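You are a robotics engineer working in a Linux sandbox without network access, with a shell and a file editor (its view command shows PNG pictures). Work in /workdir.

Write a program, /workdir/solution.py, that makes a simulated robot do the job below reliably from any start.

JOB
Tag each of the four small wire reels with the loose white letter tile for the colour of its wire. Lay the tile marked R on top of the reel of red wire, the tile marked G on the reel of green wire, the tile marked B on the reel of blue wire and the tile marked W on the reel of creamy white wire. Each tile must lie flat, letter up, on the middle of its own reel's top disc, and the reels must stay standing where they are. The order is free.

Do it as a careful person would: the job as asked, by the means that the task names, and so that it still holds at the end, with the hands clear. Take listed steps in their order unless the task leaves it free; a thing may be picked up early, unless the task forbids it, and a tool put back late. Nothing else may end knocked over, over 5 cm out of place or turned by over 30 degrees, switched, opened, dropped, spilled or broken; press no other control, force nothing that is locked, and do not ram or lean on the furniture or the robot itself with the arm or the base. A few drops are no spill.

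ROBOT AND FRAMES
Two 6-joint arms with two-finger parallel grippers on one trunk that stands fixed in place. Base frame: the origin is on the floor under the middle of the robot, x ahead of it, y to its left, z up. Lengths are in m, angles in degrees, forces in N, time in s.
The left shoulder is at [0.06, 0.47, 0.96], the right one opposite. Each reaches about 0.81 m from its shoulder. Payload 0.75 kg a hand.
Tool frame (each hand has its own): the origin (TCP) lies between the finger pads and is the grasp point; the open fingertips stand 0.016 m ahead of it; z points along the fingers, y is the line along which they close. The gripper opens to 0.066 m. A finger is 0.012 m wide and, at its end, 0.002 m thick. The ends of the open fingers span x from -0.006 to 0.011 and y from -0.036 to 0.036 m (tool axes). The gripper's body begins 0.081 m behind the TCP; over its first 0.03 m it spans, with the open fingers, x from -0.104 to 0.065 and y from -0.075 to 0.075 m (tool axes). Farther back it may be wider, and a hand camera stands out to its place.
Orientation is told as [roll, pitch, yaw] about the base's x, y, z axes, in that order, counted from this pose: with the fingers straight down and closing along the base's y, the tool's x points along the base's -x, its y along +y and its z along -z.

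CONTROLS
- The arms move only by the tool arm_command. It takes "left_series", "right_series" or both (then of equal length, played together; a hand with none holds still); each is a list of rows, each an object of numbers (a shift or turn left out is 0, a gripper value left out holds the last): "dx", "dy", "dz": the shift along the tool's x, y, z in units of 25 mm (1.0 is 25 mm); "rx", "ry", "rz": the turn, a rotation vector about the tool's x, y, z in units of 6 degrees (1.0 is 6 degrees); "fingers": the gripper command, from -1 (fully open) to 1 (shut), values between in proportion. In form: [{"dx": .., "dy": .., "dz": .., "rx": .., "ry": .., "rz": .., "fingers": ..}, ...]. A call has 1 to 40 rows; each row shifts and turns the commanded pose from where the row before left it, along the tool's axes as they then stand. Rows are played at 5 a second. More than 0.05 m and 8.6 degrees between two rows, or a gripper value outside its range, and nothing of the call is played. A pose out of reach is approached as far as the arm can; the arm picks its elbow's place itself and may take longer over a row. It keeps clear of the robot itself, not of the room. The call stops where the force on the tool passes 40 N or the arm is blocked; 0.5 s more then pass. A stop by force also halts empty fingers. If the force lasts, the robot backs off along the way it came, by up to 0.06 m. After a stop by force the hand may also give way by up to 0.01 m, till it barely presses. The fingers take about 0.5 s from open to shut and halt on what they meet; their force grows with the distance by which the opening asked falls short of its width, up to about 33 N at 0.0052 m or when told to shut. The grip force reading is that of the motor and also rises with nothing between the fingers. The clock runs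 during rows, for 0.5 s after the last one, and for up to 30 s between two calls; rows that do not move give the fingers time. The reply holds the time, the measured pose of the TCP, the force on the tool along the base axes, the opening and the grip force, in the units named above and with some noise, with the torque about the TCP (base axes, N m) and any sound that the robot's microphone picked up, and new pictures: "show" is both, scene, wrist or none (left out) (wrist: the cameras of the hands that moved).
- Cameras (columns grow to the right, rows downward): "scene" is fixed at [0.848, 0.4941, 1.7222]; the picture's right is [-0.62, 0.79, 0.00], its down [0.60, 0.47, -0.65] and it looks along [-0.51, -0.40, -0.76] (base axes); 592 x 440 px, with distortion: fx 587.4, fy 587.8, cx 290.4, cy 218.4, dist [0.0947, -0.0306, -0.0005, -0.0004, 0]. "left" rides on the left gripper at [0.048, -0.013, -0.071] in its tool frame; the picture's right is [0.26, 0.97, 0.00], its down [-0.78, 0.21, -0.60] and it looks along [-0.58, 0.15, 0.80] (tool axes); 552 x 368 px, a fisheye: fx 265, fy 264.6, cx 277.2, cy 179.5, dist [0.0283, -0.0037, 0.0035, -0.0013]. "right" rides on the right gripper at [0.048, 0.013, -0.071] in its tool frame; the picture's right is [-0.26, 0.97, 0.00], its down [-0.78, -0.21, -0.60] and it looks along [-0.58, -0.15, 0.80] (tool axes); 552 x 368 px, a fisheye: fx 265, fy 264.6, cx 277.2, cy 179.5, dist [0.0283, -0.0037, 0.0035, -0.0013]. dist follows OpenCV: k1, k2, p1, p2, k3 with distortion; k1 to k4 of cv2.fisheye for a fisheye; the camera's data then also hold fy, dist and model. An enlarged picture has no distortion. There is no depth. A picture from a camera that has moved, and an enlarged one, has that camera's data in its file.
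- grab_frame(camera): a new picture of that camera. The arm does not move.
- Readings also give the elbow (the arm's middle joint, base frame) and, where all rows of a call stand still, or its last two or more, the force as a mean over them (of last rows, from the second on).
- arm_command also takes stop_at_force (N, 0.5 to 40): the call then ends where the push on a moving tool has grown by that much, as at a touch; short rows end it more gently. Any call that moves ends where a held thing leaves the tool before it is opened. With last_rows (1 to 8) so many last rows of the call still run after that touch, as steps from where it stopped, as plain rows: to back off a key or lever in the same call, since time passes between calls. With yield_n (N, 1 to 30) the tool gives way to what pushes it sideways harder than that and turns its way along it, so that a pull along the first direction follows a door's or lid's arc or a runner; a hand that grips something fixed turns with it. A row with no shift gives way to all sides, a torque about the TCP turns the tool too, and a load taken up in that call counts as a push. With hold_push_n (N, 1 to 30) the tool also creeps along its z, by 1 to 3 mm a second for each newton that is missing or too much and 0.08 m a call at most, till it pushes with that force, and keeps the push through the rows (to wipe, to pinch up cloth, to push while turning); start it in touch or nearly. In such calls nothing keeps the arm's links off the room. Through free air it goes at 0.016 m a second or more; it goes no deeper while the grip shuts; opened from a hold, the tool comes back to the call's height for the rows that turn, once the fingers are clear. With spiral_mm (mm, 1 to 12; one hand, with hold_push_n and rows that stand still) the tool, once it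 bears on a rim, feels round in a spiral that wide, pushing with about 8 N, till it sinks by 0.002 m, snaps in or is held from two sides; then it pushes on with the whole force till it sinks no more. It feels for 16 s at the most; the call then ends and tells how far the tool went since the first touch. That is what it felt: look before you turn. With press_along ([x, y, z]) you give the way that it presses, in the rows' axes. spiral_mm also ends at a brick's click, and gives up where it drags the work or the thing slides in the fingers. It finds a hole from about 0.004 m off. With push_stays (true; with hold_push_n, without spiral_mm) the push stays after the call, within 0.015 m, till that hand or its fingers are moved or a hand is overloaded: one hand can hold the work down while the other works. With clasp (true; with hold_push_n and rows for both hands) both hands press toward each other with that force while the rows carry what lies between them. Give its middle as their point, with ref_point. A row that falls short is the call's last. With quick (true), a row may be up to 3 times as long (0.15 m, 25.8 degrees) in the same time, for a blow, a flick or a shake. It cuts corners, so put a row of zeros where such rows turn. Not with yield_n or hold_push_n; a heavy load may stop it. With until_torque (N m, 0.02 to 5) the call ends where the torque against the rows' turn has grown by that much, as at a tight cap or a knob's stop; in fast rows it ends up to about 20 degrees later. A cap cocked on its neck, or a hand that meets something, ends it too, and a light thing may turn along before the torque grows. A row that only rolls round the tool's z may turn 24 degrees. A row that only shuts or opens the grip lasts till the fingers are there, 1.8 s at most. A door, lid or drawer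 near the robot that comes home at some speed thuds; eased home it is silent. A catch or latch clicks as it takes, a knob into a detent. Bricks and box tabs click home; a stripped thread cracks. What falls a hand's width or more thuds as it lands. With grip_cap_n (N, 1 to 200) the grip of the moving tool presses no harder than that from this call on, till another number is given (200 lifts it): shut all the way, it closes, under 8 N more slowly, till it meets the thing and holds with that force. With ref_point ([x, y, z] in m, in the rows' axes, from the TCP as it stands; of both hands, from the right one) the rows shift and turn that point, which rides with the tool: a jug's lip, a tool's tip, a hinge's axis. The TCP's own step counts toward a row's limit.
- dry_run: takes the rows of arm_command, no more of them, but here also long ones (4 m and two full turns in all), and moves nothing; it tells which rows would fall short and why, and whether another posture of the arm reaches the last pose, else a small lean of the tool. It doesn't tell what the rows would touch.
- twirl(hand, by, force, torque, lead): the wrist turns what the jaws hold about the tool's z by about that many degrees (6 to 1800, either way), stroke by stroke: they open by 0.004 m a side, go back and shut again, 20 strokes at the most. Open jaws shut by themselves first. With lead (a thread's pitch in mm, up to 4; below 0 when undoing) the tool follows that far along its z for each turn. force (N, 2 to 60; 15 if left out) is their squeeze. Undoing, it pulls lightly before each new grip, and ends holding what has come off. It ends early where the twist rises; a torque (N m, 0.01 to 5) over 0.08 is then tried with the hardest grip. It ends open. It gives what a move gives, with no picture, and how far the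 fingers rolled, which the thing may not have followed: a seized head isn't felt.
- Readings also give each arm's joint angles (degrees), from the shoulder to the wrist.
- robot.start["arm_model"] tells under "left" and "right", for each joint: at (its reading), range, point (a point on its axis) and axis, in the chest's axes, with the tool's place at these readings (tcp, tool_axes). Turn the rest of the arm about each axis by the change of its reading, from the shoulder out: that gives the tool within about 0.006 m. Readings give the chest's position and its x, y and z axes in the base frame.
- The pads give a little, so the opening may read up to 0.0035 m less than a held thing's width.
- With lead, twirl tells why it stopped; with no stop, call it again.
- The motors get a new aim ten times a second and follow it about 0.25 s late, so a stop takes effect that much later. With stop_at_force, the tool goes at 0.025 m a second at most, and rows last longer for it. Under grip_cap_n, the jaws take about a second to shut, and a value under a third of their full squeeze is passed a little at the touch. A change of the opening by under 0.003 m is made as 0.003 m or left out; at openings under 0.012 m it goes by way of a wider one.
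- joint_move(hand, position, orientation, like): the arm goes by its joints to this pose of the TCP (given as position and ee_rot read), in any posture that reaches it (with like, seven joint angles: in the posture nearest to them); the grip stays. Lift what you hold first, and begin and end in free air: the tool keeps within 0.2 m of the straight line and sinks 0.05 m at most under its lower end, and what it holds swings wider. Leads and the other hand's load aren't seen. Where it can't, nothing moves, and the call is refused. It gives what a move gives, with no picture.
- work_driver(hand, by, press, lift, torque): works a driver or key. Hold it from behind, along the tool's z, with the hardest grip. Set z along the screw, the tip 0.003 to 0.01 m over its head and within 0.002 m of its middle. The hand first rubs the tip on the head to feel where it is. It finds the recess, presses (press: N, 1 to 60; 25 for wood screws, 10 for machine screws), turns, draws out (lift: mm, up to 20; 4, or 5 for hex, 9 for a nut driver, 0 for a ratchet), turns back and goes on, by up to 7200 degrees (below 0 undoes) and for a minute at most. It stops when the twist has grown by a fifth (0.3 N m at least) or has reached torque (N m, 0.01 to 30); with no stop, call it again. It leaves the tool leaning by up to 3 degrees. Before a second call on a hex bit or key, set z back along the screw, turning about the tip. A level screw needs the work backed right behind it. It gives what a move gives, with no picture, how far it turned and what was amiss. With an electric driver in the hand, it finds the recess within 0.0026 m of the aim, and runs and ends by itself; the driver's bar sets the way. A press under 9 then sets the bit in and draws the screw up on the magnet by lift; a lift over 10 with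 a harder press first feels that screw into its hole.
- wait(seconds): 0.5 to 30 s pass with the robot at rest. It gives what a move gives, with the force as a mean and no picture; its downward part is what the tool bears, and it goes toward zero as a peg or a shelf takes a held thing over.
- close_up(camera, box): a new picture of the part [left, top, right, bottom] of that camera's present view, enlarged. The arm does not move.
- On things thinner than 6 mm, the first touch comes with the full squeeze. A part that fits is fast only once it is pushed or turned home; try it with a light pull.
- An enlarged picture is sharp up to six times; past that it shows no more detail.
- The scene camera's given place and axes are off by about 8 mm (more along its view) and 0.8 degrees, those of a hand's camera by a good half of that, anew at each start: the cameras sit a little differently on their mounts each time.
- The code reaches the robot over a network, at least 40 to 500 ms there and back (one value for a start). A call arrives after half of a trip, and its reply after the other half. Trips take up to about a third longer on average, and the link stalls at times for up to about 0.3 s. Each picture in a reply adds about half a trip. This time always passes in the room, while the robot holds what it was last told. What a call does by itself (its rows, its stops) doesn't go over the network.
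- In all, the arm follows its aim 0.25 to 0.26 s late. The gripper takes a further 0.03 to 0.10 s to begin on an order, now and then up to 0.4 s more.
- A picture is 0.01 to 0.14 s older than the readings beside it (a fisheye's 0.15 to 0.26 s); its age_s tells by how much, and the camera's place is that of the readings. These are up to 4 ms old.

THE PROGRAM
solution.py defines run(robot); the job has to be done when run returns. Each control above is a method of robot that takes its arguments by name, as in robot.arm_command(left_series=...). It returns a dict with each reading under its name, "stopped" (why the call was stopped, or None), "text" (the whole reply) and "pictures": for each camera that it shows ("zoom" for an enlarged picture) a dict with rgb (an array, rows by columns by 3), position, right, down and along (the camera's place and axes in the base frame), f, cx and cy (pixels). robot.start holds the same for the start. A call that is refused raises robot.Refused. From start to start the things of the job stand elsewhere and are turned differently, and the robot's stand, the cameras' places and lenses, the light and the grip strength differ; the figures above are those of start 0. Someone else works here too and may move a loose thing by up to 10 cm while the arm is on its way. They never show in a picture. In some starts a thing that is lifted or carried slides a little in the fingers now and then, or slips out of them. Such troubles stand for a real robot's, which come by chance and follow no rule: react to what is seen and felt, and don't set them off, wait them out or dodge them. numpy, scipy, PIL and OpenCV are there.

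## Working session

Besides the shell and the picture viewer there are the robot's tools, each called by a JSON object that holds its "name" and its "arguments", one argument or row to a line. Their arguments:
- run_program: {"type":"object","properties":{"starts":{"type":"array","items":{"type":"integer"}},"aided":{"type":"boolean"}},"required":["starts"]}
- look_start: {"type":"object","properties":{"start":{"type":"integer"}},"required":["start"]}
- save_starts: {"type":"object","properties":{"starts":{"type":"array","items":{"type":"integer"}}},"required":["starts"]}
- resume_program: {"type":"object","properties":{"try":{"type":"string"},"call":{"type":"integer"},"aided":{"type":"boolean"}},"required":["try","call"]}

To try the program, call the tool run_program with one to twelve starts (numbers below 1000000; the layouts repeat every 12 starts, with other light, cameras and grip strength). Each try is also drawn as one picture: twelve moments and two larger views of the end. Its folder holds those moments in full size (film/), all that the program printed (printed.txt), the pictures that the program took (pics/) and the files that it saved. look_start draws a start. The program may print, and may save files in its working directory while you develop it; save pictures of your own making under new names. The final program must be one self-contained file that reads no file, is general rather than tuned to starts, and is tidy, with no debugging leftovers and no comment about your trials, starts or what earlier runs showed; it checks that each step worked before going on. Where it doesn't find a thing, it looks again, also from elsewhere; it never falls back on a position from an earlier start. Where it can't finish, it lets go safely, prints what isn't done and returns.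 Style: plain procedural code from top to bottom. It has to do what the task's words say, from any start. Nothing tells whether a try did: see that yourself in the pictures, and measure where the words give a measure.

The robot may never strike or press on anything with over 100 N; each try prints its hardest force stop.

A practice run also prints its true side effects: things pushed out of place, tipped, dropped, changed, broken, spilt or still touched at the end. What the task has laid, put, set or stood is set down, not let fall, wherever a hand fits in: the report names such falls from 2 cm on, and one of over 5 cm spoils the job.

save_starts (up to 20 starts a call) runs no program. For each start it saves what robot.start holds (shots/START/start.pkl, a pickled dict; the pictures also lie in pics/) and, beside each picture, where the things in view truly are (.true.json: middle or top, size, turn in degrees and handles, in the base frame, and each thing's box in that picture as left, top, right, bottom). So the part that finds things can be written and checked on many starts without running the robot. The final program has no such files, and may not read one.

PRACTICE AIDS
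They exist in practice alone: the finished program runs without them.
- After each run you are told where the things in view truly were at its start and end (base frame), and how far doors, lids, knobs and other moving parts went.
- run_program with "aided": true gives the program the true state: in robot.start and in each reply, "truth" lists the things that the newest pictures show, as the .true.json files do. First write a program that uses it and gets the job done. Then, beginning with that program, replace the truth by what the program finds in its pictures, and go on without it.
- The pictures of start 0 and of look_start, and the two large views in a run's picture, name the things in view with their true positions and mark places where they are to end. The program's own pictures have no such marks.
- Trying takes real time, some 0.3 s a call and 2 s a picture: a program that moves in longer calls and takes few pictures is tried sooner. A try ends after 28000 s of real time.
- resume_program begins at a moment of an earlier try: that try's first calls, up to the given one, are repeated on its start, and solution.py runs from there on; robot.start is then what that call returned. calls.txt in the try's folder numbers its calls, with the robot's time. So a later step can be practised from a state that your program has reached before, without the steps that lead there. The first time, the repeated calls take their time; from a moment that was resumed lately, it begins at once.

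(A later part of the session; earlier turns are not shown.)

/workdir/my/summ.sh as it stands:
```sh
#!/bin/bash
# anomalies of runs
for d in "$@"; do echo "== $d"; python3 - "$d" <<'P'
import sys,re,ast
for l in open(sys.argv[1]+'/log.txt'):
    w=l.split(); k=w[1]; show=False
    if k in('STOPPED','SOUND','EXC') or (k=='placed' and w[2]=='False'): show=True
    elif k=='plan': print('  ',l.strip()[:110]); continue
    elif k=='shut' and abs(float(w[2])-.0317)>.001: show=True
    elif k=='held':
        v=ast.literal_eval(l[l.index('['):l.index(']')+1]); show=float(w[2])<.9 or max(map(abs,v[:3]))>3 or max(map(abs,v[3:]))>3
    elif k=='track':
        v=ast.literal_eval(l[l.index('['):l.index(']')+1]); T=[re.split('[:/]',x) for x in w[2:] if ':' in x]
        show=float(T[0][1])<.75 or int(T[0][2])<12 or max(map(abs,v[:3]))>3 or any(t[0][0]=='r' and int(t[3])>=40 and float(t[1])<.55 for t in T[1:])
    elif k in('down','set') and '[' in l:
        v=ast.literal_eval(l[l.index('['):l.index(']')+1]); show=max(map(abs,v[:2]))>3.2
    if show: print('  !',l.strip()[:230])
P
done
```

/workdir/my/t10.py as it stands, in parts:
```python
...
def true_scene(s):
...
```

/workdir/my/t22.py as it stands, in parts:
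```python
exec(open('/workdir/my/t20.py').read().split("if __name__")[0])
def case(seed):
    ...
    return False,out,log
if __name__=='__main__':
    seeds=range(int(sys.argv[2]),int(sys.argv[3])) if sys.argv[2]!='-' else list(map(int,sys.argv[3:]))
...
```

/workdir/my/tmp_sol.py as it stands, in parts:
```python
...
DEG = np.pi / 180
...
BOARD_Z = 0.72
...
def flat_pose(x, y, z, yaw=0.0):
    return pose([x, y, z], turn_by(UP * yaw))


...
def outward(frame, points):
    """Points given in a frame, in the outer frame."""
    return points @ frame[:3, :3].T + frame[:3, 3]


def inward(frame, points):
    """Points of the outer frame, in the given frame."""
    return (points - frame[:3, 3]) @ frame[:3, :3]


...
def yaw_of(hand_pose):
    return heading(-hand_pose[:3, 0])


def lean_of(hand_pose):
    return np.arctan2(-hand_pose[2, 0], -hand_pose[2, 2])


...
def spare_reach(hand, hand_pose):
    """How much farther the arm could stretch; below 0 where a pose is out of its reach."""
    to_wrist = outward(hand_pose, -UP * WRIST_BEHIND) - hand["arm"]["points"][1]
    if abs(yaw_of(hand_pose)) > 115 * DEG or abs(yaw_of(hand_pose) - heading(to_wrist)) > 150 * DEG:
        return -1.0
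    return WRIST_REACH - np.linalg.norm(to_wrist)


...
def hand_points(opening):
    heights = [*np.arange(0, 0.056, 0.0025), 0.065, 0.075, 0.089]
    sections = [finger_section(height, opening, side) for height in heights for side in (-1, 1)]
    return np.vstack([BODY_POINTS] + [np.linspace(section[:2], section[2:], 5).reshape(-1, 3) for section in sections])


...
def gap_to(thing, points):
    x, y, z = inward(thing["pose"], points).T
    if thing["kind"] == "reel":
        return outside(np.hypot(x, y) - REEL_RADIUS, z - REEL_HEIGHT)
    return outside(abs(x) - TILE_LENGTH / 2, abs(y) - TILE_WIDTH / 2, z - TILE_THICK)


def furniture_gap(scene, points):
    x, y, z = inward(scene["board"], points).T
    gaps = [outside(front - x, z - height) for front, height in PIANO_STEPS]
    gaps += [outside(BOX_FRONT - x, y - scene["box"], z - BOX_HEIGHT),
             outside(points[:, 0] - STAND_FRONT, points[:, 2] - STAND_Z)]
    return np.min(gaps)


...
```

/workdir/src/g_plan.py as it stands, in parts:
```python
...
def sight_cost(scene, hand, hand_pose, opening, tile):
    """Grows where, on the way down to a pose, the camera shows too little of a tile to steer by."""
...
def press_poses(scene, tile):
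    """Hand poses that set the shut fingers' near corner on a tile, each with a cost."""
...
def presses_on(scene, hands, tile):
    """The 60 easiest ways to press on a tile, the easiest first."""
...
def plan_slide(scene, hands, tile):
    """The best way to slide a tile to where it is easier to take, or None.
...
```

{"name": "resume_program", "arguments": {
  "try": "016_start123",
  "call": 38
}}

```text
start 123: the program ran to its end; ended at 502 s after 122 calls; force stops 0; side effects: none; picture: runs/021_start123/film.png
truly, at the start (base frame, m): letter tile middle [0.426, -0.135, 0.721], turned -99.0 degrees; wire reel middle [0.4, -0.216, 0.741], turned -152.0 degrees; letter tile middle [0.36, -0.009, 0.721], turned 2.0 degrees; wire reel middle [0.433, -0.054, 0.741], turned 105.0 degrees; letter tile middle [0.375, 0.065, 0.721], turned -90.0 degrees; wire reel middle [0.383, 0.128, 0.741], turned 90.0 degrees; letter tile middle [0.397, 0.2, 0.721], turned -49.0 degrees; wire reel middle [0.385, 0.306, 0.741], turned -27.0 degrees; letter tile middle [0.432, -0.303, 0.897], turned -90.0 degrees; piano middle e key middle [0.547, -0.128, 0.819], turned to -0.0 degrees (shut 0.0, open 3.0); piano middle f key middle [0.546, -0.147, 0.819], turned to -0.0 degrees (shut 0.0, open 3.0); piano middle d key middle [0.549, -0.102, 0.819], turned to -0.0 degrees (shut 0.0, open 3.0); piano middle g key middle [0.547, -0.172, 0.819], turned to -0.0 degrees (shut 0.0, open 3.0); piano great g key middle [0.547, 0.157, 0.819], turned to -0.0 degrees (shut 0.0, open 3.0); piano middle c key middle [0.547, -0.077, 0.819], turned to -0.0 degrees (shut 0.0, open 3.0); piano great f key middle [0.546, 0.182, 0.819], turned to -0.0 degrees (shut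 0.0, open 3.0)
truly, at the end (base frame, m): letter tile middle [0.485, -0.189, 0.721], turned -101.0 degrees; wire reel middle [0.4, -0.216, 0.741], turned -152.0 degrees; letter tile middle [0.36, -0.009, 0.721], turned 2.0 degrees; wire reel middle [0.433, -0.054, 0.741], turned 105.0 degrees; letter tile middle [0.375, 0.065, 0.721], turned -90.0 degrees; wire reel middle [0.383, 0.128, 0.741], turned 90.0 degrees; letter tile middle [0.397, 0.2, 0.721], turned -49.0 degrees; wire reel middle [0.385, 0.306, 0.741], turned -27.0 degrees; letter tile middle [0.432, -0.37, 0.897], turned -90.0 degrees; letter tile middle [0.432, -0.336, 0.897], turned -90.0 degrees; letter tile middle [0.432, -0.403, 0.897], turned -90.0 degrees; letter tile middle [0.432, -0.303, 0.897], turned -90.0 degrees; letter tile middle [0.432, -0.437, 0.897], turned -90.0 degrees; letter tile middle [0.432, -0.37, 0.828], turned -90.0 degrees; letter tile middle [0.432, -0.336, 0.828], turned -90.0 degrees; letter tile middle [0.432, -0.403, 0.828], turned -90.0 degrees
truly, parts that move: piano middle e key turns from 0 (shut) to 3 (open) degrees: -0 at the start, -0 to -0 on the way, -0 at the end; piano middle f key turns from 0 (shut) to 3 (open) degrees: -0 at the start, -0 to -0 on the way, -0 at the end; piano middle d key turns from 0 (shut) to 3 (open) degrees: -0 at the start, -0 to -0 on the way, -0 at the end; piano middle g key turns from 0 (shut) to 3 (open) degrees: -0 at the start, -0 to -0 on the way, -0 at the end; piano great g key turns from 0 (shut) to 3 (open) degrees: -0 at the start, -0 to -0 on the way, -0 at the end; piano middle c key turns from 0 (shut) to 3 (open) degrees: -0 at the start, -0 to -0 on the way, -0 at the end; piano great f key turns from 0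 (shut) to 3 (open) degrees: -0 at the start, -0 to -0 on the way, -0 at the end; piano small b key turns from 0 (shut) to 3 (open) degrees: -0 at the start, -0 to -0 on the way, -0 at the end
Not on their reels: tiles R, G, B, W
```

```bash
cd /workdir; my/summ.sh runs/021_*; grep MAP runs/021_*/log.txt | cut -c1-200
```

```text
== runs/021_start123
   #21 plan R left 6.436 None
   #35 plan R left 6.971 None
   #45 plan R left 5.952 None
   #49 plan R left 6.028 None
   #59 plan R left 6.032 None
   #63 plan R left 6.775 None
#19 MAP tR(0.401,0.565,88_) tB(0.380,0.063,-0) tW(0.403,0.198,40) tG(0.364,-0.010,91) rW(0.391,0.304) rB(0.388,0.126) rG(0.436,-0.056) rR(0.402,-0.218) edge 0.338 box -0.290
#33 MAP tB(0.380,0.063,-0) tG(0.364,-0.010,91) tW(0.403,0.197,40) tR(0.401,0.565,89_) rB(0.388,0.126) rG(0.436,-0.056) rR(0.402,-0.218) rW(0.391,0.305) edge 0.338 box -0.290
#43 MAP tB(0.380,0.063,-0) tG(0.364,-0.010,91) tR(0.361,0.570,89_) tW(0.403,0.198,40) rB(0.388,0.126) rG(0.436,-0.056) rR(0.402,-0.218) rW(0.391,0.305) edge 0.338 box -0.290
#47 MAP tB(0.380,0.063,-0) tG(0.364,-0.010,91) tW(0.403,0.198,40) tR(0.361,0.570,89_) rB(0.388,0.126) rG(0.436,-0.056) rR(0.402,-0.218) rW(0.391,0.305) edge 0.338 box -0.290
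#57 MAP tB(0.380,0.063,-0) tG(0.364,-0.010,91) tR(0.361,0.570,89_) tW(0.403,0.198,40) rB(0.388,0.126) rG(0.436,-0.056) rR(0.402,-0.218) rW(0.391,0.305) edge 0.338 box -0.290
#61 MAP tB(0.380,0.063,-0) tG(0.364,-0.010,91) tW(0.403,0.198,40) tR(0.361,0.570,89_) rB(0.388,0.126) rG(0.436,-0.056) rR(0.402,-0.218) rW(0.391,0.305) edge 0.338 box -0.290
#118 MAP tR(0.488,-0.191,-11) tW(0.403,0.199,40) tB(0.380,0.064,-0) tG(0.364,-0.010,91) rW(0.391,0.305) rB(0.388,0.126) rG(0.436,-0.055) rR(0.403,-0.217) edge 0.338 box -0.290
```

```bash
cd /workdir; grep -n "_:" runs/021_*/log.txt | head -4 | cut -c1-170; cat > my/t26.py <<'E'
exec(open('/workdir/my/t22.py').read().split("if __name__==")[0].replace('split("if __name__")','split("if __na"+"me__")'))
scene,hands=true_scene(3)
t=scene['tile']['R']; t['pose']=flat_pose(.485,-.189,BOARD_Z,-11*DEG); scene['box']=-.29
print(scene['board'][0,3],[r['pose'][:2,3] for r in scene['reel'].values()])
out=[]
for p,c in press_poses(scene,t):
    pts=outward(p,hand_points(0.0)); f=furniture_gap(scene,pts); r=min(gap_to(x,pts).min() for x in scene['reel'].values())
    out.append((min(f,r),f,r,p,c))
for m,f,r,p,c in sorted(out,key=lambda o:-o[0])[:12]:
    print('%.1f f%.1f r%.1f y%.0f l%.0f r%.0f'%(m*1e3,f*1e3,r*1e3,yaw_of(p)/DEG,lean_of(p)/DEG,np.arcsin(p[2,1])/DEG),inward(t['pose'],p[:3,3]),round(c,1),sight_cost(scene,hands[1],p,0.0,t),round(spare_reach(hands[1],p),3))
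print(len(presses_on(scene,hands,t)), plan_slide(scene,hands,t))
E
python3 my/t26.py; ls runs/021_*/pics | head -30 | grep png | tr '\n' ' '
```

```text
2:#10 look left rW:1.00/54 tNone:0.73/15 tR_:0.92/17 [-1.0, -3.0, -0.4, -1.9, 0.6, -0.0] [-0.4, -0.2, 0.1, 1.8, -0.5, -1.2]
19:#33 look left rW:0.99/38 rB:0.99/36 tW:1.00/17 tNone:0.94/11 tR_:0.84/10 tNone:0.93/14 [0.4, -2.8, 0.4, -2.1, 0.7, 2.8] [-0.7, -0.3, 0.1, 2.1, -0.0, 1.0]
26:#43 look left rW:0.96/52 tW:1.00/35 tNone:0.75/20 tR_:0.73/18 [2.2, -5.6, 3.1, -1.4, -0.1, 2.7] [0.1, -0.7, 0.1, 1.4, 0.0, 2.1]
30:#47 look left tR_:0.73/18 [6.7, -2.3, 0.2, -1.2, -0.6, 3.0] [-0.2, -0.1, -0.1, 1.6, -0.3, 1.8]
0.335 [array([ 0.4  , -0.216]), array([ 0.433, -0.054]), array([0.383, 0.128]), array([0.385, 0.306])]
3.0 f3.0 r3.2 y-45 l45 r11 [-0.025   0.011   0.0047] 12.1 0.0 0.149
2.1 f2.4 r2.1 y-45 l37 r13 [-0.0246  0.0107  0.0041] 11.0 0.0 0.155
1.7 f1.7 r2.8 y-22 l44 r0 [-0.0245  0.0123  0.0047] 9.3 1.5 0.148
1.3 f1.8 r1.3 y-45 l29 r14 [-0.0243  0.0105  0.0035] 10.1 1.5 0.159
0.9 f0.9 r2.0 y-0 l29 r-14 [-0.0237  0.0088  0.0035] 8.2 0.0 0.127
0.9 f0.9 r4.6 y-22 l36 r0 [-0.024   0.0122  0.0041] 8.2 3.0 0.144
0.9 f0.9 r2.8 y22 l21 r-15 [-0.0241  0.0026  0.0029] 6.6 inf 0.151
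0.7 f0.7 r1.8 y-0 l37 r-13 [-0.024   0.0138  0.0041] 10.7 0.0 0.137
0.6 f0.6 r0.8 y-0 l20 r0 [-0.0234  0.0089  0.0029] 4.9 2.0 0.155
0.5 f0.5 r0.5 y22 l29 r-14 [-0.0243  0.0154  0.0035] 9.9 0.0 0.163
0.1 f1.5 r0.1 y-0 l45 r-11 [-0.0245  0.0137  0.0047] 11.8 0.0 0.147
0.0 f2.4 r0.0 y22 l21 r-15 [-0.0241 -0.0054  0.0029] 7.6 inf 0.157
0 None
051_right.png 052_left.png 052_right.png 052_scene.png 056_left.png 058_left.png 061_left.png 063_left.png 068_right.png 070_right.png 072_right.png 075_right.png 079_left.png 081_left.png 084_left.png 
```

```bash
cd /workdir; ls; wc -l src/*.py; cat my/build.sh my/only.sh my/summ.sh
```

```text
__pycache__
my
pics
runs
shots
solution.py
src
start0
  102 src/a_base.py
  219 src/b_vision.py
  216 src/c_find.py
  245 src/d_move.py
  149 src/e_map.py
   61 src/f_room.py
  280 src/g_plan.py
  356 src/h_act.py
 1628 total
#!/bin/bash
cd /workdir; cat src/[a-y]_*.py "$@" > solution.py; python3 -m py_compile solution.py && echo built $(wc -l < solution.py) lines
#!/bin/bash
cd /workdir; my/build.sh my/dbg.py; sed -i "s/draft = choose_plan(scene, hands, waiting(scene, NAMES))/draft = choose_plan(scene, hands, waiting(scene, '$1'))/; s/^        elif checked:/        elif True:/" solution.py
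#!/bin/bash
# anomalies of runs
for d in "$@"; do echo "== $d"; python3 - "$d" <<'P'
import sys,re,ast
for l in open(sys.argv[1]+'/log.txt'):
    w=l.split(); k=w[1]; show=False
    if k in('STOPPED','SOUND','EXC') or (k=='placed' and w[2]=='False'): show=True
    elif k=='plan': print('  ',l.strip()[:110]); continue
    elif k=='shut' and abs(float(w[2])-.0317)>.001: show=True
    elif k=='held':
        v=ast.literal_eval(l[l.index('['):l.index(']')+1]); show=float(w[2])<.9 or max(map(abs,v[:3]))>3 or max(map(abs,v[3:]))>3
    elif k=='track':
        v=ast.literal_eval(l[l.index('['):l.index(']')+1]); T=[re.split('[:/]',x) for x in w[2:] if ':' in x]
        show=float(T[0][1])<.75 or int(T[0][2])<12 or max(map(abs,v[:3]))>3 or any(t[0][0]=='r' and int(t[3])>=40 and float(t[1])<.55 for t in T[1:])
    elif k in('down','set') and '[' in l:
        v=ast.literal_eval(l[l.index('['):l.index(']')+1]); show=max(map(abs,v[:2]))>3.2
    if show: print('  !',l.strip()[:230])
P
done
```

```bash
cd /workdir; cat src/a_base.py src/b_vision.py src/c_find.py
```

```text
"""Lay each letter tile on the reel that holds wire of its colour.

The hand cameras measure everything. Tiles and reels have known shapes, so fitting their
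outlines tells both where they are and how the hand truly stands above the board. A tile is
pinched across its width with both fingertips on the board, carried low and set on its reel.
Lengths are in metres and angles in radians, unless a name says otherwise.
"""
import functools
import itertools

import cv2
import numpy as np
from scipy.ndimage import map_coordinates
from scipy.optimize import linear_sum_assignment
from scipy.spatial.transform import Rotation

DEG = np.pi / 180
UP = np.array([0.0, 0.0, 1.0])
FINGERS_DOWN = np.diag([-1.0, 1.0, -1.0])

# The things.
BOARD_Z = 0.72
TILE_LENGTH, TILE_WIDTH, TILE_THICK = 0.062, 0.0319, 0.0012
REEL_RADIUS, REEL_HEIGHT, DISC_THICK, WIRE_RADIUS = 0.0343, 0.043, 0.003, 0.030
TOP_Z = BOARD_Z + REEL_HEIGHT

# The furniture, measured back from the board's front edge. The piano stands on feet, with a
# gap beneath it, and rises in steps: where each begins, and its height.
PIANO_FRONT, PIANO_GAP = 0.134, 0.022
PIANO_STEPS = [(PIANO_FRONT, 0.092), (0.148, 0.108), (0.198, 0.122)]
BOX_FRONT, BOX_HEIGHT = 0.091, 0.225

# The gripper. A hand's pose is that of the point midway between its fingertips' ends.
TIP_AHEAD, FULL_OPENING = 0.016, 0.066
TIP_HALF_WIDTH, TIP_THICK = 0.005, 0.0016
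FLARE_NEAR, FLARE_FAR, FLARE_OUT, FLARE_IN = 0.198, 0.360, 0.439, 0.0985


# ------------------------------------------------------------------ geometry

def turn_by(vector):
    return Rotation.from_rotvec(vector).as_matrix()


def turn_between(first, second):
    """The rotation vector, in the outer frame, that turns first into second."""
    return Rotation.from_matrix(second @ first.T).as_rotvec()


def heading(vector):
    return np.arctan2(vector[1], vector[0])


def wrapped(angle, period=2 * np.pi):
    return (angle + period / 2) % period - period / 2


def unit(vectors):
    return vectors / (np.linalg.norm(vectors, axis=-1, keepdims=True) + 1e-12)


def pose(position, axes=np.eye(3)):
    matrix = np.eye(4)
    matrix[:3, :3], matrix[:3, 3] = axes, position
    return matrix


def flat_pose(x, y, z, yaw=0.0):
    return pose([x, y, z], turn_by(UP * yaw))


def inverse(frame):
    return pose(-frame[:3, 3] @ frame[:3, :3], frame[:3, :3].T)


def outward(frame, points):
    """Points given in a frame, in the outer frame."""
    return points @ frame[:3, :3].T + frame[:3, 3]


def inward(frame, points):
    """Points of the outer frame, in the given frame."""
    return (points - frame[:3, 3]) @ frame[:3, :3]


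def nudged(frame, step):
    """A pose shifted by step[:3] and turned about its own origin by step[3:]."""
    return pose(frame[:3, 3] + step[:3], turn_by(step[3:]) @ frame[:3, :3])


def step_between(first, second):
    return np.r_[second[:3, 3] - first[:3, 3], turn_between(first[:3, :3], second[:3, :3])]


def raised(frame, height):
    return pose(frame[:3, 3] + UP * height, frame[:3, :3])


def distance(first, second):
    """The level distance between two poses."""
    return np.linalg.norm(first[:2, 3] - second[:2, 3])


# ------------------------------------------------------------------ pictures

def whiteness(rgb):
    """A channel in which a tile stands out from the yellow board, even where it lies in shadow."""
    return np.maximum(1.4 * rgb[:, :, 1:].min(axis=2) - 0.7 * rgb[:, :, 0] + 10, 0)


def view_of(picture):
    """A picture with its lens, and the camera's pose as the motors read it."""
    axes = np.column_stack([picture["right"], picture["down"], picture["along"]])
    rgb = cv2.GaussianBlur(picture["rgb"].astype(np.float32), (0, 0), 0.6)
    return {"rgb": rgb, "blue": rgb[:, :, 2].copy(), "bright": rgb.max(axis=2), "white": whiteness(rgb),
            "focal": np.array([picture["f"], picture["fy"]]),
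            "centre": np.array([picture["cx"], picture["cy"]]), "dist": picture["dist"],
            "pose": pose(picture["position"], Rotation.from_matrix(axes).as_matrix()),
            "hidden": np.zeros(rgb.shape[:2], np.uint8), "board": None}


def project(view, points):
    """The pixels at which the fisheye shows these points."""
    local = inward(view["pose"], points)
    off_axis = np.hypot(local[..., 0], local[..., 1]) + 1e-12
    angle = np.minimum(np.arctan2(off_axis, local[..., 2]), 1.6)
    scale = angle * np.polyval([*view["dist"][3::-1], 1], angle ** 2) / off_axis
    return local[..., :2] * scale[..., None] * view["focal"] + view["centre"]


def sample(image, pixels):
    return map_coordinates(image, [pixels[..., 1], pixels[..., 0]], order=1, mode="nearest")


def in_sight(view, pixels):
    """Which pixels lie in the picture, inside the lens's circle and clear of the hand."""
    rows, columns = view["hidden"].shape
    u, v = pixels[..., 0], pixels[..., 1]
    seen = (u > 3) & (v > 3) & (u < columns - 4) & (v < rows - 4)
    seen &= np.linalg.norm((pixels - view["centre"]) / view["focal"], axis=-1) < 1.05
    return seen & (view["hidden"][np.clip(v, 0, rows - 1).astype(int),
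                                  np.clip(u, 0, columns - 1).astype(int)] == 0)


def hide(view, points, margin=3):
    """Marks what lies behind a convex body, given by points on it, as hidden."""
    ahead = points[inward(view["pose"], points)[:, 2] > 0.004]
    if len(ahead) > 2:
        hull = cv2.convexHull(np.clip(project(view, ahead), -5000, 5000).astype(np.int32))
        cv2.fillConvexPoly(view["hidden"], hull, 1)
        cv2.polylines(view["hidden"], [hull], True, 1, 2 * margin)


def finger_section(height, opening, side):
    """The four corners of a finger's cross-section at this height above its end."""
    near = TIP_HALF_WIDTH + FLARE_NEAR * height + np.clip(height - 0.047, 0, 0.01)
    far = -TIP_HALF_WIDTH - FLARE_FAR * min(height, 0.07)
    inner = opening / 2 + FLARE_IN * min(height, 0.07)
    outer = opening / 2 + TIP_THICK + FLARE_OUT * min(height, 0.058)
    return np.array([[x, side * y, -height] for x in (near, far) for y in (inner, outer)])


def hide_fingers(view, hand_pose, opening):
    heights = [0, 0.015, 0.03, 0.047, 0.057, 0.07, 0.089]
    for side in (-1, 1):
        for low, high in zip(heights, heights[1:]):
            slab = np.vstack([finger_section(h, opening, side) for h in (low, high)])
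            between = ((slab[:, None] + slab[None]) / 2).reshape(-1, 3)
            hide(view, outward(hand_pose, between))


def screened(view, points, reels):
    """Which points the piano or one of the reels hides from the camera."""
    eye = view["pose"][:3, 3]

    def passing(height):
        share = (BOARD_Z + height - points[..., 2]) / (eye[2] - points[..., 2])
        return points + np.maximum(share, 0)[..., None] * (eye - points), share > 1e-4

    hidden = np.zeros(points.shape[:-1], bool)
    if view["board"] is not None:
        hidden |= inward(view["board"], passing(PIANO_GAP)[0])[..., 0] > PIANO_FRONT
    levels = [(DISC_THICK, REEL_RADIUS), (REEL_HEIGHT - DISC_THICK, REEL_RADIUS),
              (REEL_HEIGHT, REEL_RADIUS)] + [(h, WIRE_RADIUS) for h in (0.012, 0.021, 0.03)]
    for height, radius in levels:
        crossing, below = passing(height)
        for reel in reels:
            hidden |= below & (np.linalg.norm(crossing[..., :2] - reel["pose"][:2, 3], axis=-1) < radius)
    return hidden


def from_above(view, z, xs, ys, reels=()):
    """The picture laid onto the level z, rows along x and columns along y, and where it is valid."""
    grid = np.stack(np.broadcast_arrays(xs[:, None], ys[None], z), axis=-1)
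    pixels = project(view, grid).astype(np.float32)
    return (cv2.remap(view["rgb"], pixels, None, cv2.INTER_LINEAR),
            in_sight(view, pixels) & ~screened(view, grid, reels))


# ------------------------------------------------------------------ fitting outlines

def plate_outline(eye, rim, normals, low, high):
    """A flat plate's outline: its lower edge where the side faces the eye, else its upper edge."""
    facing = np.sum((eye[:2] - rim) * normals, axis=1) > 0
    normals = np.c_[normals, np.zeros(len(rim))]
    return np.c_[rim, np.where(facing, low, high)], np.cross(UP, normals), normals


def tile_outline(eye):
    rim, normals = [], []
    for side in (-1, 1):
        rim += [(x, side * TILE_WIDTH / 2) for x in np.linspace(-0.029, 0.029, 30)]
        rim += [(side * TILE_LENGTH / 2, y) for y in np.linspace(-0.014, 0.014, 18)]
        normals += [(0, side)] * 30 + [(side, 0)] * 18
    return plate_outline(eye, np.array(rim), np.array(normals), 0, TILE_THICK)


def reel_outline(eye):
    angles = np.linspace(0, 2 * np.pi, 72, endpoint=False)
    normals = np.c_[np.cos(angles), np.sin(angles)]
    discs = [plate_outline(eye, REEL_RADIUS * normals, normals, top - DISC_THICK, top)
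             for top in (DISC_THICK, REEL_HEIGHT)]
    return tuple(np.vstack(parts) for parts in zip(*discs))


def fingers_outline(eye, opening):
    """The straight edges that bound the fingers' ends as the hand's camera sees them."""
    points, tangents, normals = [], [], []
    for side in (-1, 1):
        near_in, near_out, far_in, _ = finger_section(0, opening, side)
        up_near_in, up_near_out, up_far_in, _ = finger_section(0.028, opening, side)
        edges = [(near_out, up_near_out, 16, (0, side, 0)), (near_in, near_out, 3, (0, 0, 1))]
        if side * eye[1] < opening / 2 - eye[2] * FLARE_IN:
            edges += [(near_in, far_in, 8, (0, -side, 0)), (far_in, up_far_in, 12, (0, -side, 0))]
        else:
            edges += [(near_in, up_near_in, 12, (0, -side, 0))]
        for start, end, count, normal in edges:
            points += list(np.linspace(start, end, count + 2)[1:-1])
            tangents += [unit(end - start)] * count
            normals += [normal] * count
    return np.array(points), np.array(tangents), np.array(normals, float)


def outline(view, thing, reels):
    """The visible outline: points in the thing's frame, their pixels and outward pixel normals."""
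    eye = inward(thing["pose"], view["pose"][:3, 3])
    if thing["kind"] == "fingers":
        local, tangents, normals = fingers_outline(eye, thing["opening"])
    else:
        local, tangents, normals = (tile_outline if thing["kind"] == "tile" else reel_outline)(eye)
    pixels, ahead, beside = (project(view, outward(thing["pose"], local + shift))
                             for shift in (0, 1e-4 * tangents, 1e-4 * normals))
    across = unit((ahead - pixels)[:, ::-1] * [1, -1])
    across *= np.sign(np.sum(across * (beside - pixels), axis=1))[:, None]
    seen = in_sight(view, pixels)
    seen &= ~screened(view, outward(thing["pose"], local + 0.0015 * normals), reels)
    return local[seen], pixels[seen], across[seen]


def find_edges(view, kind, pixels, across, reach):
    """How far along each normal the edge lies, in pixels, and whether it is a clear one."""
    offsets = np.arange(-np.ceil(reach) - 3, np.ceil(reach) + 3.1, 0.5)
    line = pixels[:, None] + offsets[None, :, None] * across[:, None]
    values = sample(view["white" if kind == "tile" else "bright"], line)
    rise = (values[:, 4:] - values[:, :-4]) * (-1 if kind == "tile" else 1)
    contrast = rise / (values[:, 4:] + values[:, :-4] + 30)
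    offsets = offsets[2:-2]
    best = np.argmax(rise * np.exp(-0.5 * (offsets / reach) ** 2) * (abs(offsets) <= reach), axis=1)
    near = rise * (abs(offsets - offsets[best][:, None]) <= 2)
    weights = np.clip(near - 0.5 * near.max(axis=1, keepdims=True), 0, None)
    found = weights @ offsets / (weights.sum(axis=1) + 1e-9)
    return found, contrast[np.arange(len(best)), best] > 0.06


def fit_outlines(view, camera_slack, things, reaches):
    """Moves the camera and the things, each within its slack, till the outlines match the picture.

    A slack holds the likely error of a pose along and about x, y and z. Each thing gets "shown",
    the number of its outline points in sight, "match", the share of them that match, and "pinned",
    the number of those that fix it in its least certain direction.
    """
    bodies = [view] + things
    starts = [body["pose"] for body in bodies]
    slack = np.maximum(np.concatenate([camera_slack] + [thing["slack"] for thing in things]), 1e-6)
    reels = [thing for thing in things if thing["kind"] == "reel"]
    for reach in reaches:
        eye = view["pose"][:3, 3]
        slopes, misses, weights = [], [], []
        for number, thing in enumerate(things, 1):
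            local, pixels, across = outline(view, thing, reels)
            thing.update(shown=len(local), match=0.0, pinned=0.0)
            if len(local) < 4:
                continue
            points = outward(thing["pose"], local)
            per_metre = view["focal"][0] / np.linalg.norm(points.mean(axis=0) - eye)
            search = max(reach * per_metre, 1.5)
            miss, clear = find_edges(view, thing["kind"], pixels, across, search)
            noise = 0.25 + (0.0003 if thing["kind"] == "reel" else 0.00005) * per_metre
            pull = np.column_stack([np.sum((project(view, points + 1e-5 * axis) - pixels) * across, axis=1)
                                    for axis in np.eye(3)]) / 1e-5
            matched = unit(pull[clear & (abs(miss) < 3 * noise), :2])
            thing["match"] = len(matched) / len(local)
            thing["pinned"] = np.linalg.eigvalsh(matched.T @ matched)[0]
            slope = np.zeros((len(points), len(slack)))
            slope[:, :6] = -np.c_[pull, np.cross(points - eye, pull)]
            slope[:, 6 * number:6 * number + 6] = np.c_[pull, np.cross(points - thing["pose"][:3, 3], pull)]
            slopes.append(slope[clear])
            misses.append(miss[clear])
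            weights.append(np.tile([noise, max(noise, search / 5)], (clear.sum(), 1)))
        if not slopes:
            return
        slope, miss, (noise, spread) = np.vstack(slopes) * slack, np.concatenate(misses), np.vstack(weights).T
        gone = np.concatenate([step_between(start, body["pose"]) for start, body in zip(starts, bodies)]) / slack
        step = np.zeros(len(slack))
        for widening in (6, 3, 2, 2):
            trust = 1 / (1 + ((miss - slope @ step) / (widening * spread)) ** 2) ** 2 / (3 * spread ** 2)
            step = np.linalg.solve(slope.T @ (slope * trust[:, None]) + np.eye(len(slack)),
                                   slope.T @ (trust * miss) - gone)
        for body, own in zip(bodies, (step * slack).reshape(-1, 6)):
            body["pose"] = nudged(body["pose"], own)


# ------------------------------------------------------------------ finding tiles and reels

NAMES, BLANK = "RGBW", "blank"
CELL, SEARCH_X = 0.002, (0.22, 0.60)
# The letters as strokes, in mm from the tile's middle: to the right, upward.
STROKES = {
    "R": [[(-5.9, -21), (-5.9, 20.7), (0.5, 20.7), (4.3, 18.5), (5.9, 13), (5.9, 8.5), (4.3, 3),
           (0.5, 0.8), (-5.9, 0.8)], [(1.8, 0), (6, -21)]],
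    "G": [[(6, 10), (5.8, 14), (4, 19), (0, 20.6), (-4, 19), (-6, 13), (-6.4, 0), (-6, -13),
           (-4, -18.5), (0, -20.3), (4, -17.5), (6.3, -12)], [(6.6, -20.5), (6.4, -2.4), (2, -2.4)]],
    "B": [[(-5.9, 1.5), (0.5, 1.5), (4, 3.5), (5.7, 8), (5.9, 13), (4.4, 18.5), (0.5, 20.7),
           (-5.9, 20.7), (-5.9, -20.5), (1, -20.5), (5, -18.3), (6.8, -13), (6.8, -8), (4.8, -1.5),
           (0.5, 1.5)]],
    "W": [[(-11.4, 21.5), (-6.3, -21), (-0.3, 21.5), (6.1, -21), (10.8, 21.5)]],
    BLANK: [],
}
# The wire's colour as shares of red, green and blue.
WIRE_COLOURS = {"R": (0.67, 0.20, 0.13), "G": (0.25, 0.48, 0.27), "B": (0.21, 0.30, 0.49),
                "W": (0.38, 0.34, 0.28)}
ON_THE_LEVEL = np.array([0.02, 0.02, 0, 0, 0, 0.3])


def tile_face(name):
    """The tile's brightness on a 0.25 mm grid, 80 mm square: rows along its x, columns along its y."""
    face = np.full((321, 321), 110, np.uint8)
    face[36:285, 96:225] = 255
    for stroke in STROKES[name]:
        points = np.array([(160 - 4 * right, 160 + 4 * up) for right, up in stroke])
        cv2.polylines(face, [np.round(points).astype(np.int32)], False, 30, 13 if name == "W" else 15)
    return face.astype(np.float32) / 255


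FACES = {name: tile_face(name) for name in STROKES}


def face_at(face, points):
    return sample(face, points[..., 1::-1] * 4000 + 160)


def tile_patterns():
    """For each turn of a tile: the window it fills on the search grid, and each letter's pattern."""
    steps = np.arange(-20, 21) * CELL
    grid = np.stack(np.broadcast_arrays(steps[:, None], steps[None], 0.0), axis=-1)
    blurred = {name: cv2.GaussianBlur(face, (0, 0), 6) for name, face in FACES.items()}
    for yaw in np.arange(0, 360, 10) * DEG:
        local = grid @ turn_by(UP * yaw)
        window = ((abs(local[..., 0]) < TILE_LENGTH / 2 + 0.004)
                  & (abs(local[..., 1]) < TILE_WIDTH / 2 + 0.004)).astype(np.float32)
        patterns = {}
        for name, face in blurred.items():
            values = face_at(face, local)
            values = (values - values[window > 0].mean()) * window
            patterns[name] = (values / np.linalg.norm(values)).astype(np.float32)
        yield yaw, window, patterns


TILE_PATTERNS = list(tile_patterns())


def correlate(image, kernel):
    return cv2.filter2D(image, -1, kernel.astype(np.float32), borderType=cv2.BORDER_REPLICATE)


def peaks(scores, least, apart):
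    """The cells of the highest scores, best first, so many cells apart."""
    scores = scores.astype(np.float32)
    while scores.max() > least:
        row, column = np.unravel_index(scores.argmax(), scores.shape)
        yield row, column
        cv2.circle(scores, (int(column), int(row)), apart, -1, -1)


def spot_tiles(view, z, xs, ys, reels):
    image, valid = from_above(view, z + TILE_THICK, xs, ys, reels)
    white, weight = whiteness(image) * valid, valid.astype(np.float32)
    around = cv2.GaussianBlur(white, (0, 0), 10) / (cv2.GaussianBlur(weight, (0, 0), 10) + 1e-4)
    white = cv2.GaussianBlur(np.where(valid, white, around), (0, 0), 0.6)
    best = np.zeros(white.shape, np.float32)
    yaws = np.zeros(white.shape)
    for yaw, window, patterns in TILE_PATTERNS:
        count = window.sum()
        spread = correlate(white ** 2, window) - correlate(white, window) ** 2 / count
        score = np.max([correlate(white, pattern) for pattern in patterns.values()], axis=0)
        score /= np.sqrt(np.maximum(spread, 0) + count * 7 ** 2)
        yaws[score > best] = yaw
        best = np.maximum(best, score)
    return [{"kind": "tile", "pose": flat_pose(xs[row], ys[column], z, yaws[row, column]),
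             "score": best[row, column], "slack": ON_THE_LEVEL}
            for row, column in peaks(best * valid, 0.45, 13)]


def spot_reels(view, xs, ys):
    steps = np.arange(-22, 23) * CELL
    offsets = np.stack(np.broadcast_arrays(steps[:, None], steps[None]), axis=-1)
    ring = np.exp(-0.5 * ((np.linalg.norm(offsets, axis=-1) - REEL_RADIUS) / 0.003) ** 2)
    kernel = unit(offsets) * (ring / ring.sum())[..., None]
    score = 0
    for z, weight in ((TOP_Z, 1.0), (BOARD_Z + DISC_THICK / 2, 0.7)):
        image, valid = from_above(view, z, xs, ys)
        level = cv2.GaussianBlur(np.log(image.max(axis=2) + 20), (0, 0), 0.8)
        slope = np.stack(np.gradient(level), axis=-1)
        slope *= (valid / np.maximum(np.linalg.norm(slope, axis=-1), 0.1))[..., None]
        score = score + weight * sum(correlate(slope[..., k].copy(), kernel[..., k]) for k in (0, 1))
    return [{"kind": "reel", "pose": flat_pose(xs[row], ys[column], BOARD_Z),
             "score": score[row, column], "slack": ON_THE_LEVEL}
            for row, column in peaks(score, 0.3, 28)]


def read_letter(view, tile, reels):
    """The letter on a fitted tile, BLANK or None; turns the tile's frame so that x points up the letter."""
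    local = np.array([(x, y, TILE_THICK) for x in np.linspace(-0.027, 0.027, 46)
                      for y in np.linspace(-0.0135, 0.0135, 24)])
    points = outward(tile["pose"], local)
    pixels = project(view, points)
    seen = in_sight(view, pixels) & ~screened(view, points, reels)
    if seen.mean() < 0.6:
        return None
    shading = np.linalg.qr(local[seen])[0]

    def marks(values):
        return unit(values) - shading @ (shading.T @ unit(values))

    shown = marks(sample(view["blue"], pixels[seen]))
    if np.linalg.norm(shown) < 0.05:
        return BLANK
    likeness = {(name, way): unit(shown) @ unit(marks(face_at(FACES[name], way * local[seen])))
                for name, way in itertools.product(NAMES, (1, -1))}
    name, way = max(likeness, key=likeness.get)
    rival = max(value for (other, _), value in likeness.items() if other != name)
    if likeness[name, way] < max(0.6, rival + 0.06):
        return None
    tile["pose"] = tile["pose"] @ np.diag([way, way, 1, 1])
    return name


def wire_colour(view, reel, reels):
    """The name of the colour of a fitted reel's wire, or None where too little of it shows."""
    eye = inward(reel["pose"], view["pose"][:3, 3])
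    local = np.array([(np.cos(angle) * WIRE_RADIUS, np.sin(angle) * WIRE_RADIUS, height)
                      for angle in heading(eye) + np.linspace(-0.8, 0.8, 15)
                      for height in np.linspace(0.009, 0.031, 8)])
    pixels = project(view, outward(reel["pose"], local))
    seen = in_sight(view, pixels)
    seen &= ~screened(view, outward(reel["pose"], local * [1.02, 1.02, 1] + UP * 0.005), reels)
    if seen.sum() < 25 or np.linalg.norm(eye[:2]) - WIRE_RADIUS < 0.2 * eye[2]:
        return None
    colour = np.array([np.median(sample(view["rgb"][:, :, k], pixels[seen])) for k in range(3)])
    gaps = {name: np.linalg.norm(colour / colour.sum() - shares) for name, shares in WIRE_COLOURS.items()}
    name, rival = sorted(gaps, key=gaps.get)[:2]
    clear = gaps[name] < min(0.16, 0.6 * gaps[rival]) and colour.max() > (95 if name == "W" else 30)
    return name if clear else None


def well_matched(thing, pinned=9):
    return thing["match"] > (0.7 if thing["kind"] == "tile" else 0.55) and thing["pinned"] >= pinned


def coincide(first, second, eye):
    """Whether two sightings can only be one and the same thing."""
    if first["kind"] != second["kind"]:
        return False
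    if first["kind"] == "reel":
        return distance(first["pose"], second["pose"]) < 1.8 * REEL_RADIUS
    return np.linalg.norm(np.cross(unit(first["pose"][:3, 3] - eye), second["pose"][:3, 3] - eye)) < 0.015


def find_things(view, tilt_slack, known):
    """All tiles and reels that a picture shows; corrects the camera's height and tilt by them.

    A known thing that the search misses is also looked for where it last was.
    """
    eye = view["pose"][:3, 3]
    half = min(0.3, 0.08 + eye[2] - BOARD_Z)
    xs, ys = np.arange(*SEARCH_X, CELL), np.arange(eye[1] - half, eye[1] + half, CELL)
    reels, known_reels = spot_reels(view, xs, ys), [thing for thing in known if thing["kind"] == "reel"]
    tiles = spot_tiles(view, BOARD_Z, xs, ys, known_reels)
    tiles += [tile for tile in spot_tiles(view, TOP_Z, xs, ys, [])
              if any(distance(tile["pose"], reel["pose"]) < REEL_RADIUS for reel in reels + known_reels)]
    rounds = [(reels + sorted(tiles, key=lambda tile: -tile["score"]), [0.006, 0.005, 0.004, 0.003, 0.002, 0.001]),
              ([dict(thing, slack=ON_THE_LEVEL / 5) for thing in known], [0.005, 0.003, 0.002, 0.001]),
              ([], [0.001])]
    things = []
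    for guesses, reaches in rounds:
        for guess in guesses:
            if not any(coincide(guess, thing, eye) for thing in things):
                things.append(guess)
        fit_outlines(view, np.array([0, 0, tilt_slack / 4, tilt_slack, tilt_slack, 0]), things, reaches)
        things = [thing for thing in things if well_matched(thing)]
    reels = [thing for thing in things if thing["kind"] == "reel"]
    for thing in things:
        name = (read_letter if thing["kind"] == "tile" else wire_colour)(view, thing, reels)
        thing.update(name=None if name == BLANK else name, blank=name == BLANK)
    return things


def find_mount(views, given_mount, opening):
    """Where a camera truly sits on its hand, from the fingertips in its pictures, or None.

    The fingers are dark and stay put in the pictures, so the brightest value that each pixel
    ever has shows them against a light ground.
    """
    view = dict(views[0], pose=given_mount, bright=np.max([view["bright"] for view in views], axis=0))
    view["hidden"] = np.zeros_like(view["hidden"])
    fingers = {"kind": "fingers", "pose": np.eye(4), "opening": opening, "slack": np.zeros(6)}
    local, _, across = outline(view, fingers, [])
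    soft = cv2.GaussianBlur(np.log(view["bright"] + 20), (0, 0), 2)
    steps = np.arange(-0.03, 0.0301, 0.002)
    shifts = np.array(list(itertools.product(steps, steps[6:-6], steps)))
    pixels = project(view, local[None] - shifts[:, None])
    contrast = np.mean(sample(soft, pixels + 3 * across) - sample(soft, pixels - 3 * across), axis=1)
    view["pose"] = nudged(given_mount, np.r_[shifts[contrast.argmax()], 0, 0, 0])
    fit_outlines(view, np.array([0.01] * 3 + [0.25 * DEG] * 3), [fingers],
                 [0.003, 0.002, 0.002, 0.001, 0.0005, 0.0005])
    return view["pose"] if fingers["match"] > 0.7 else None
```

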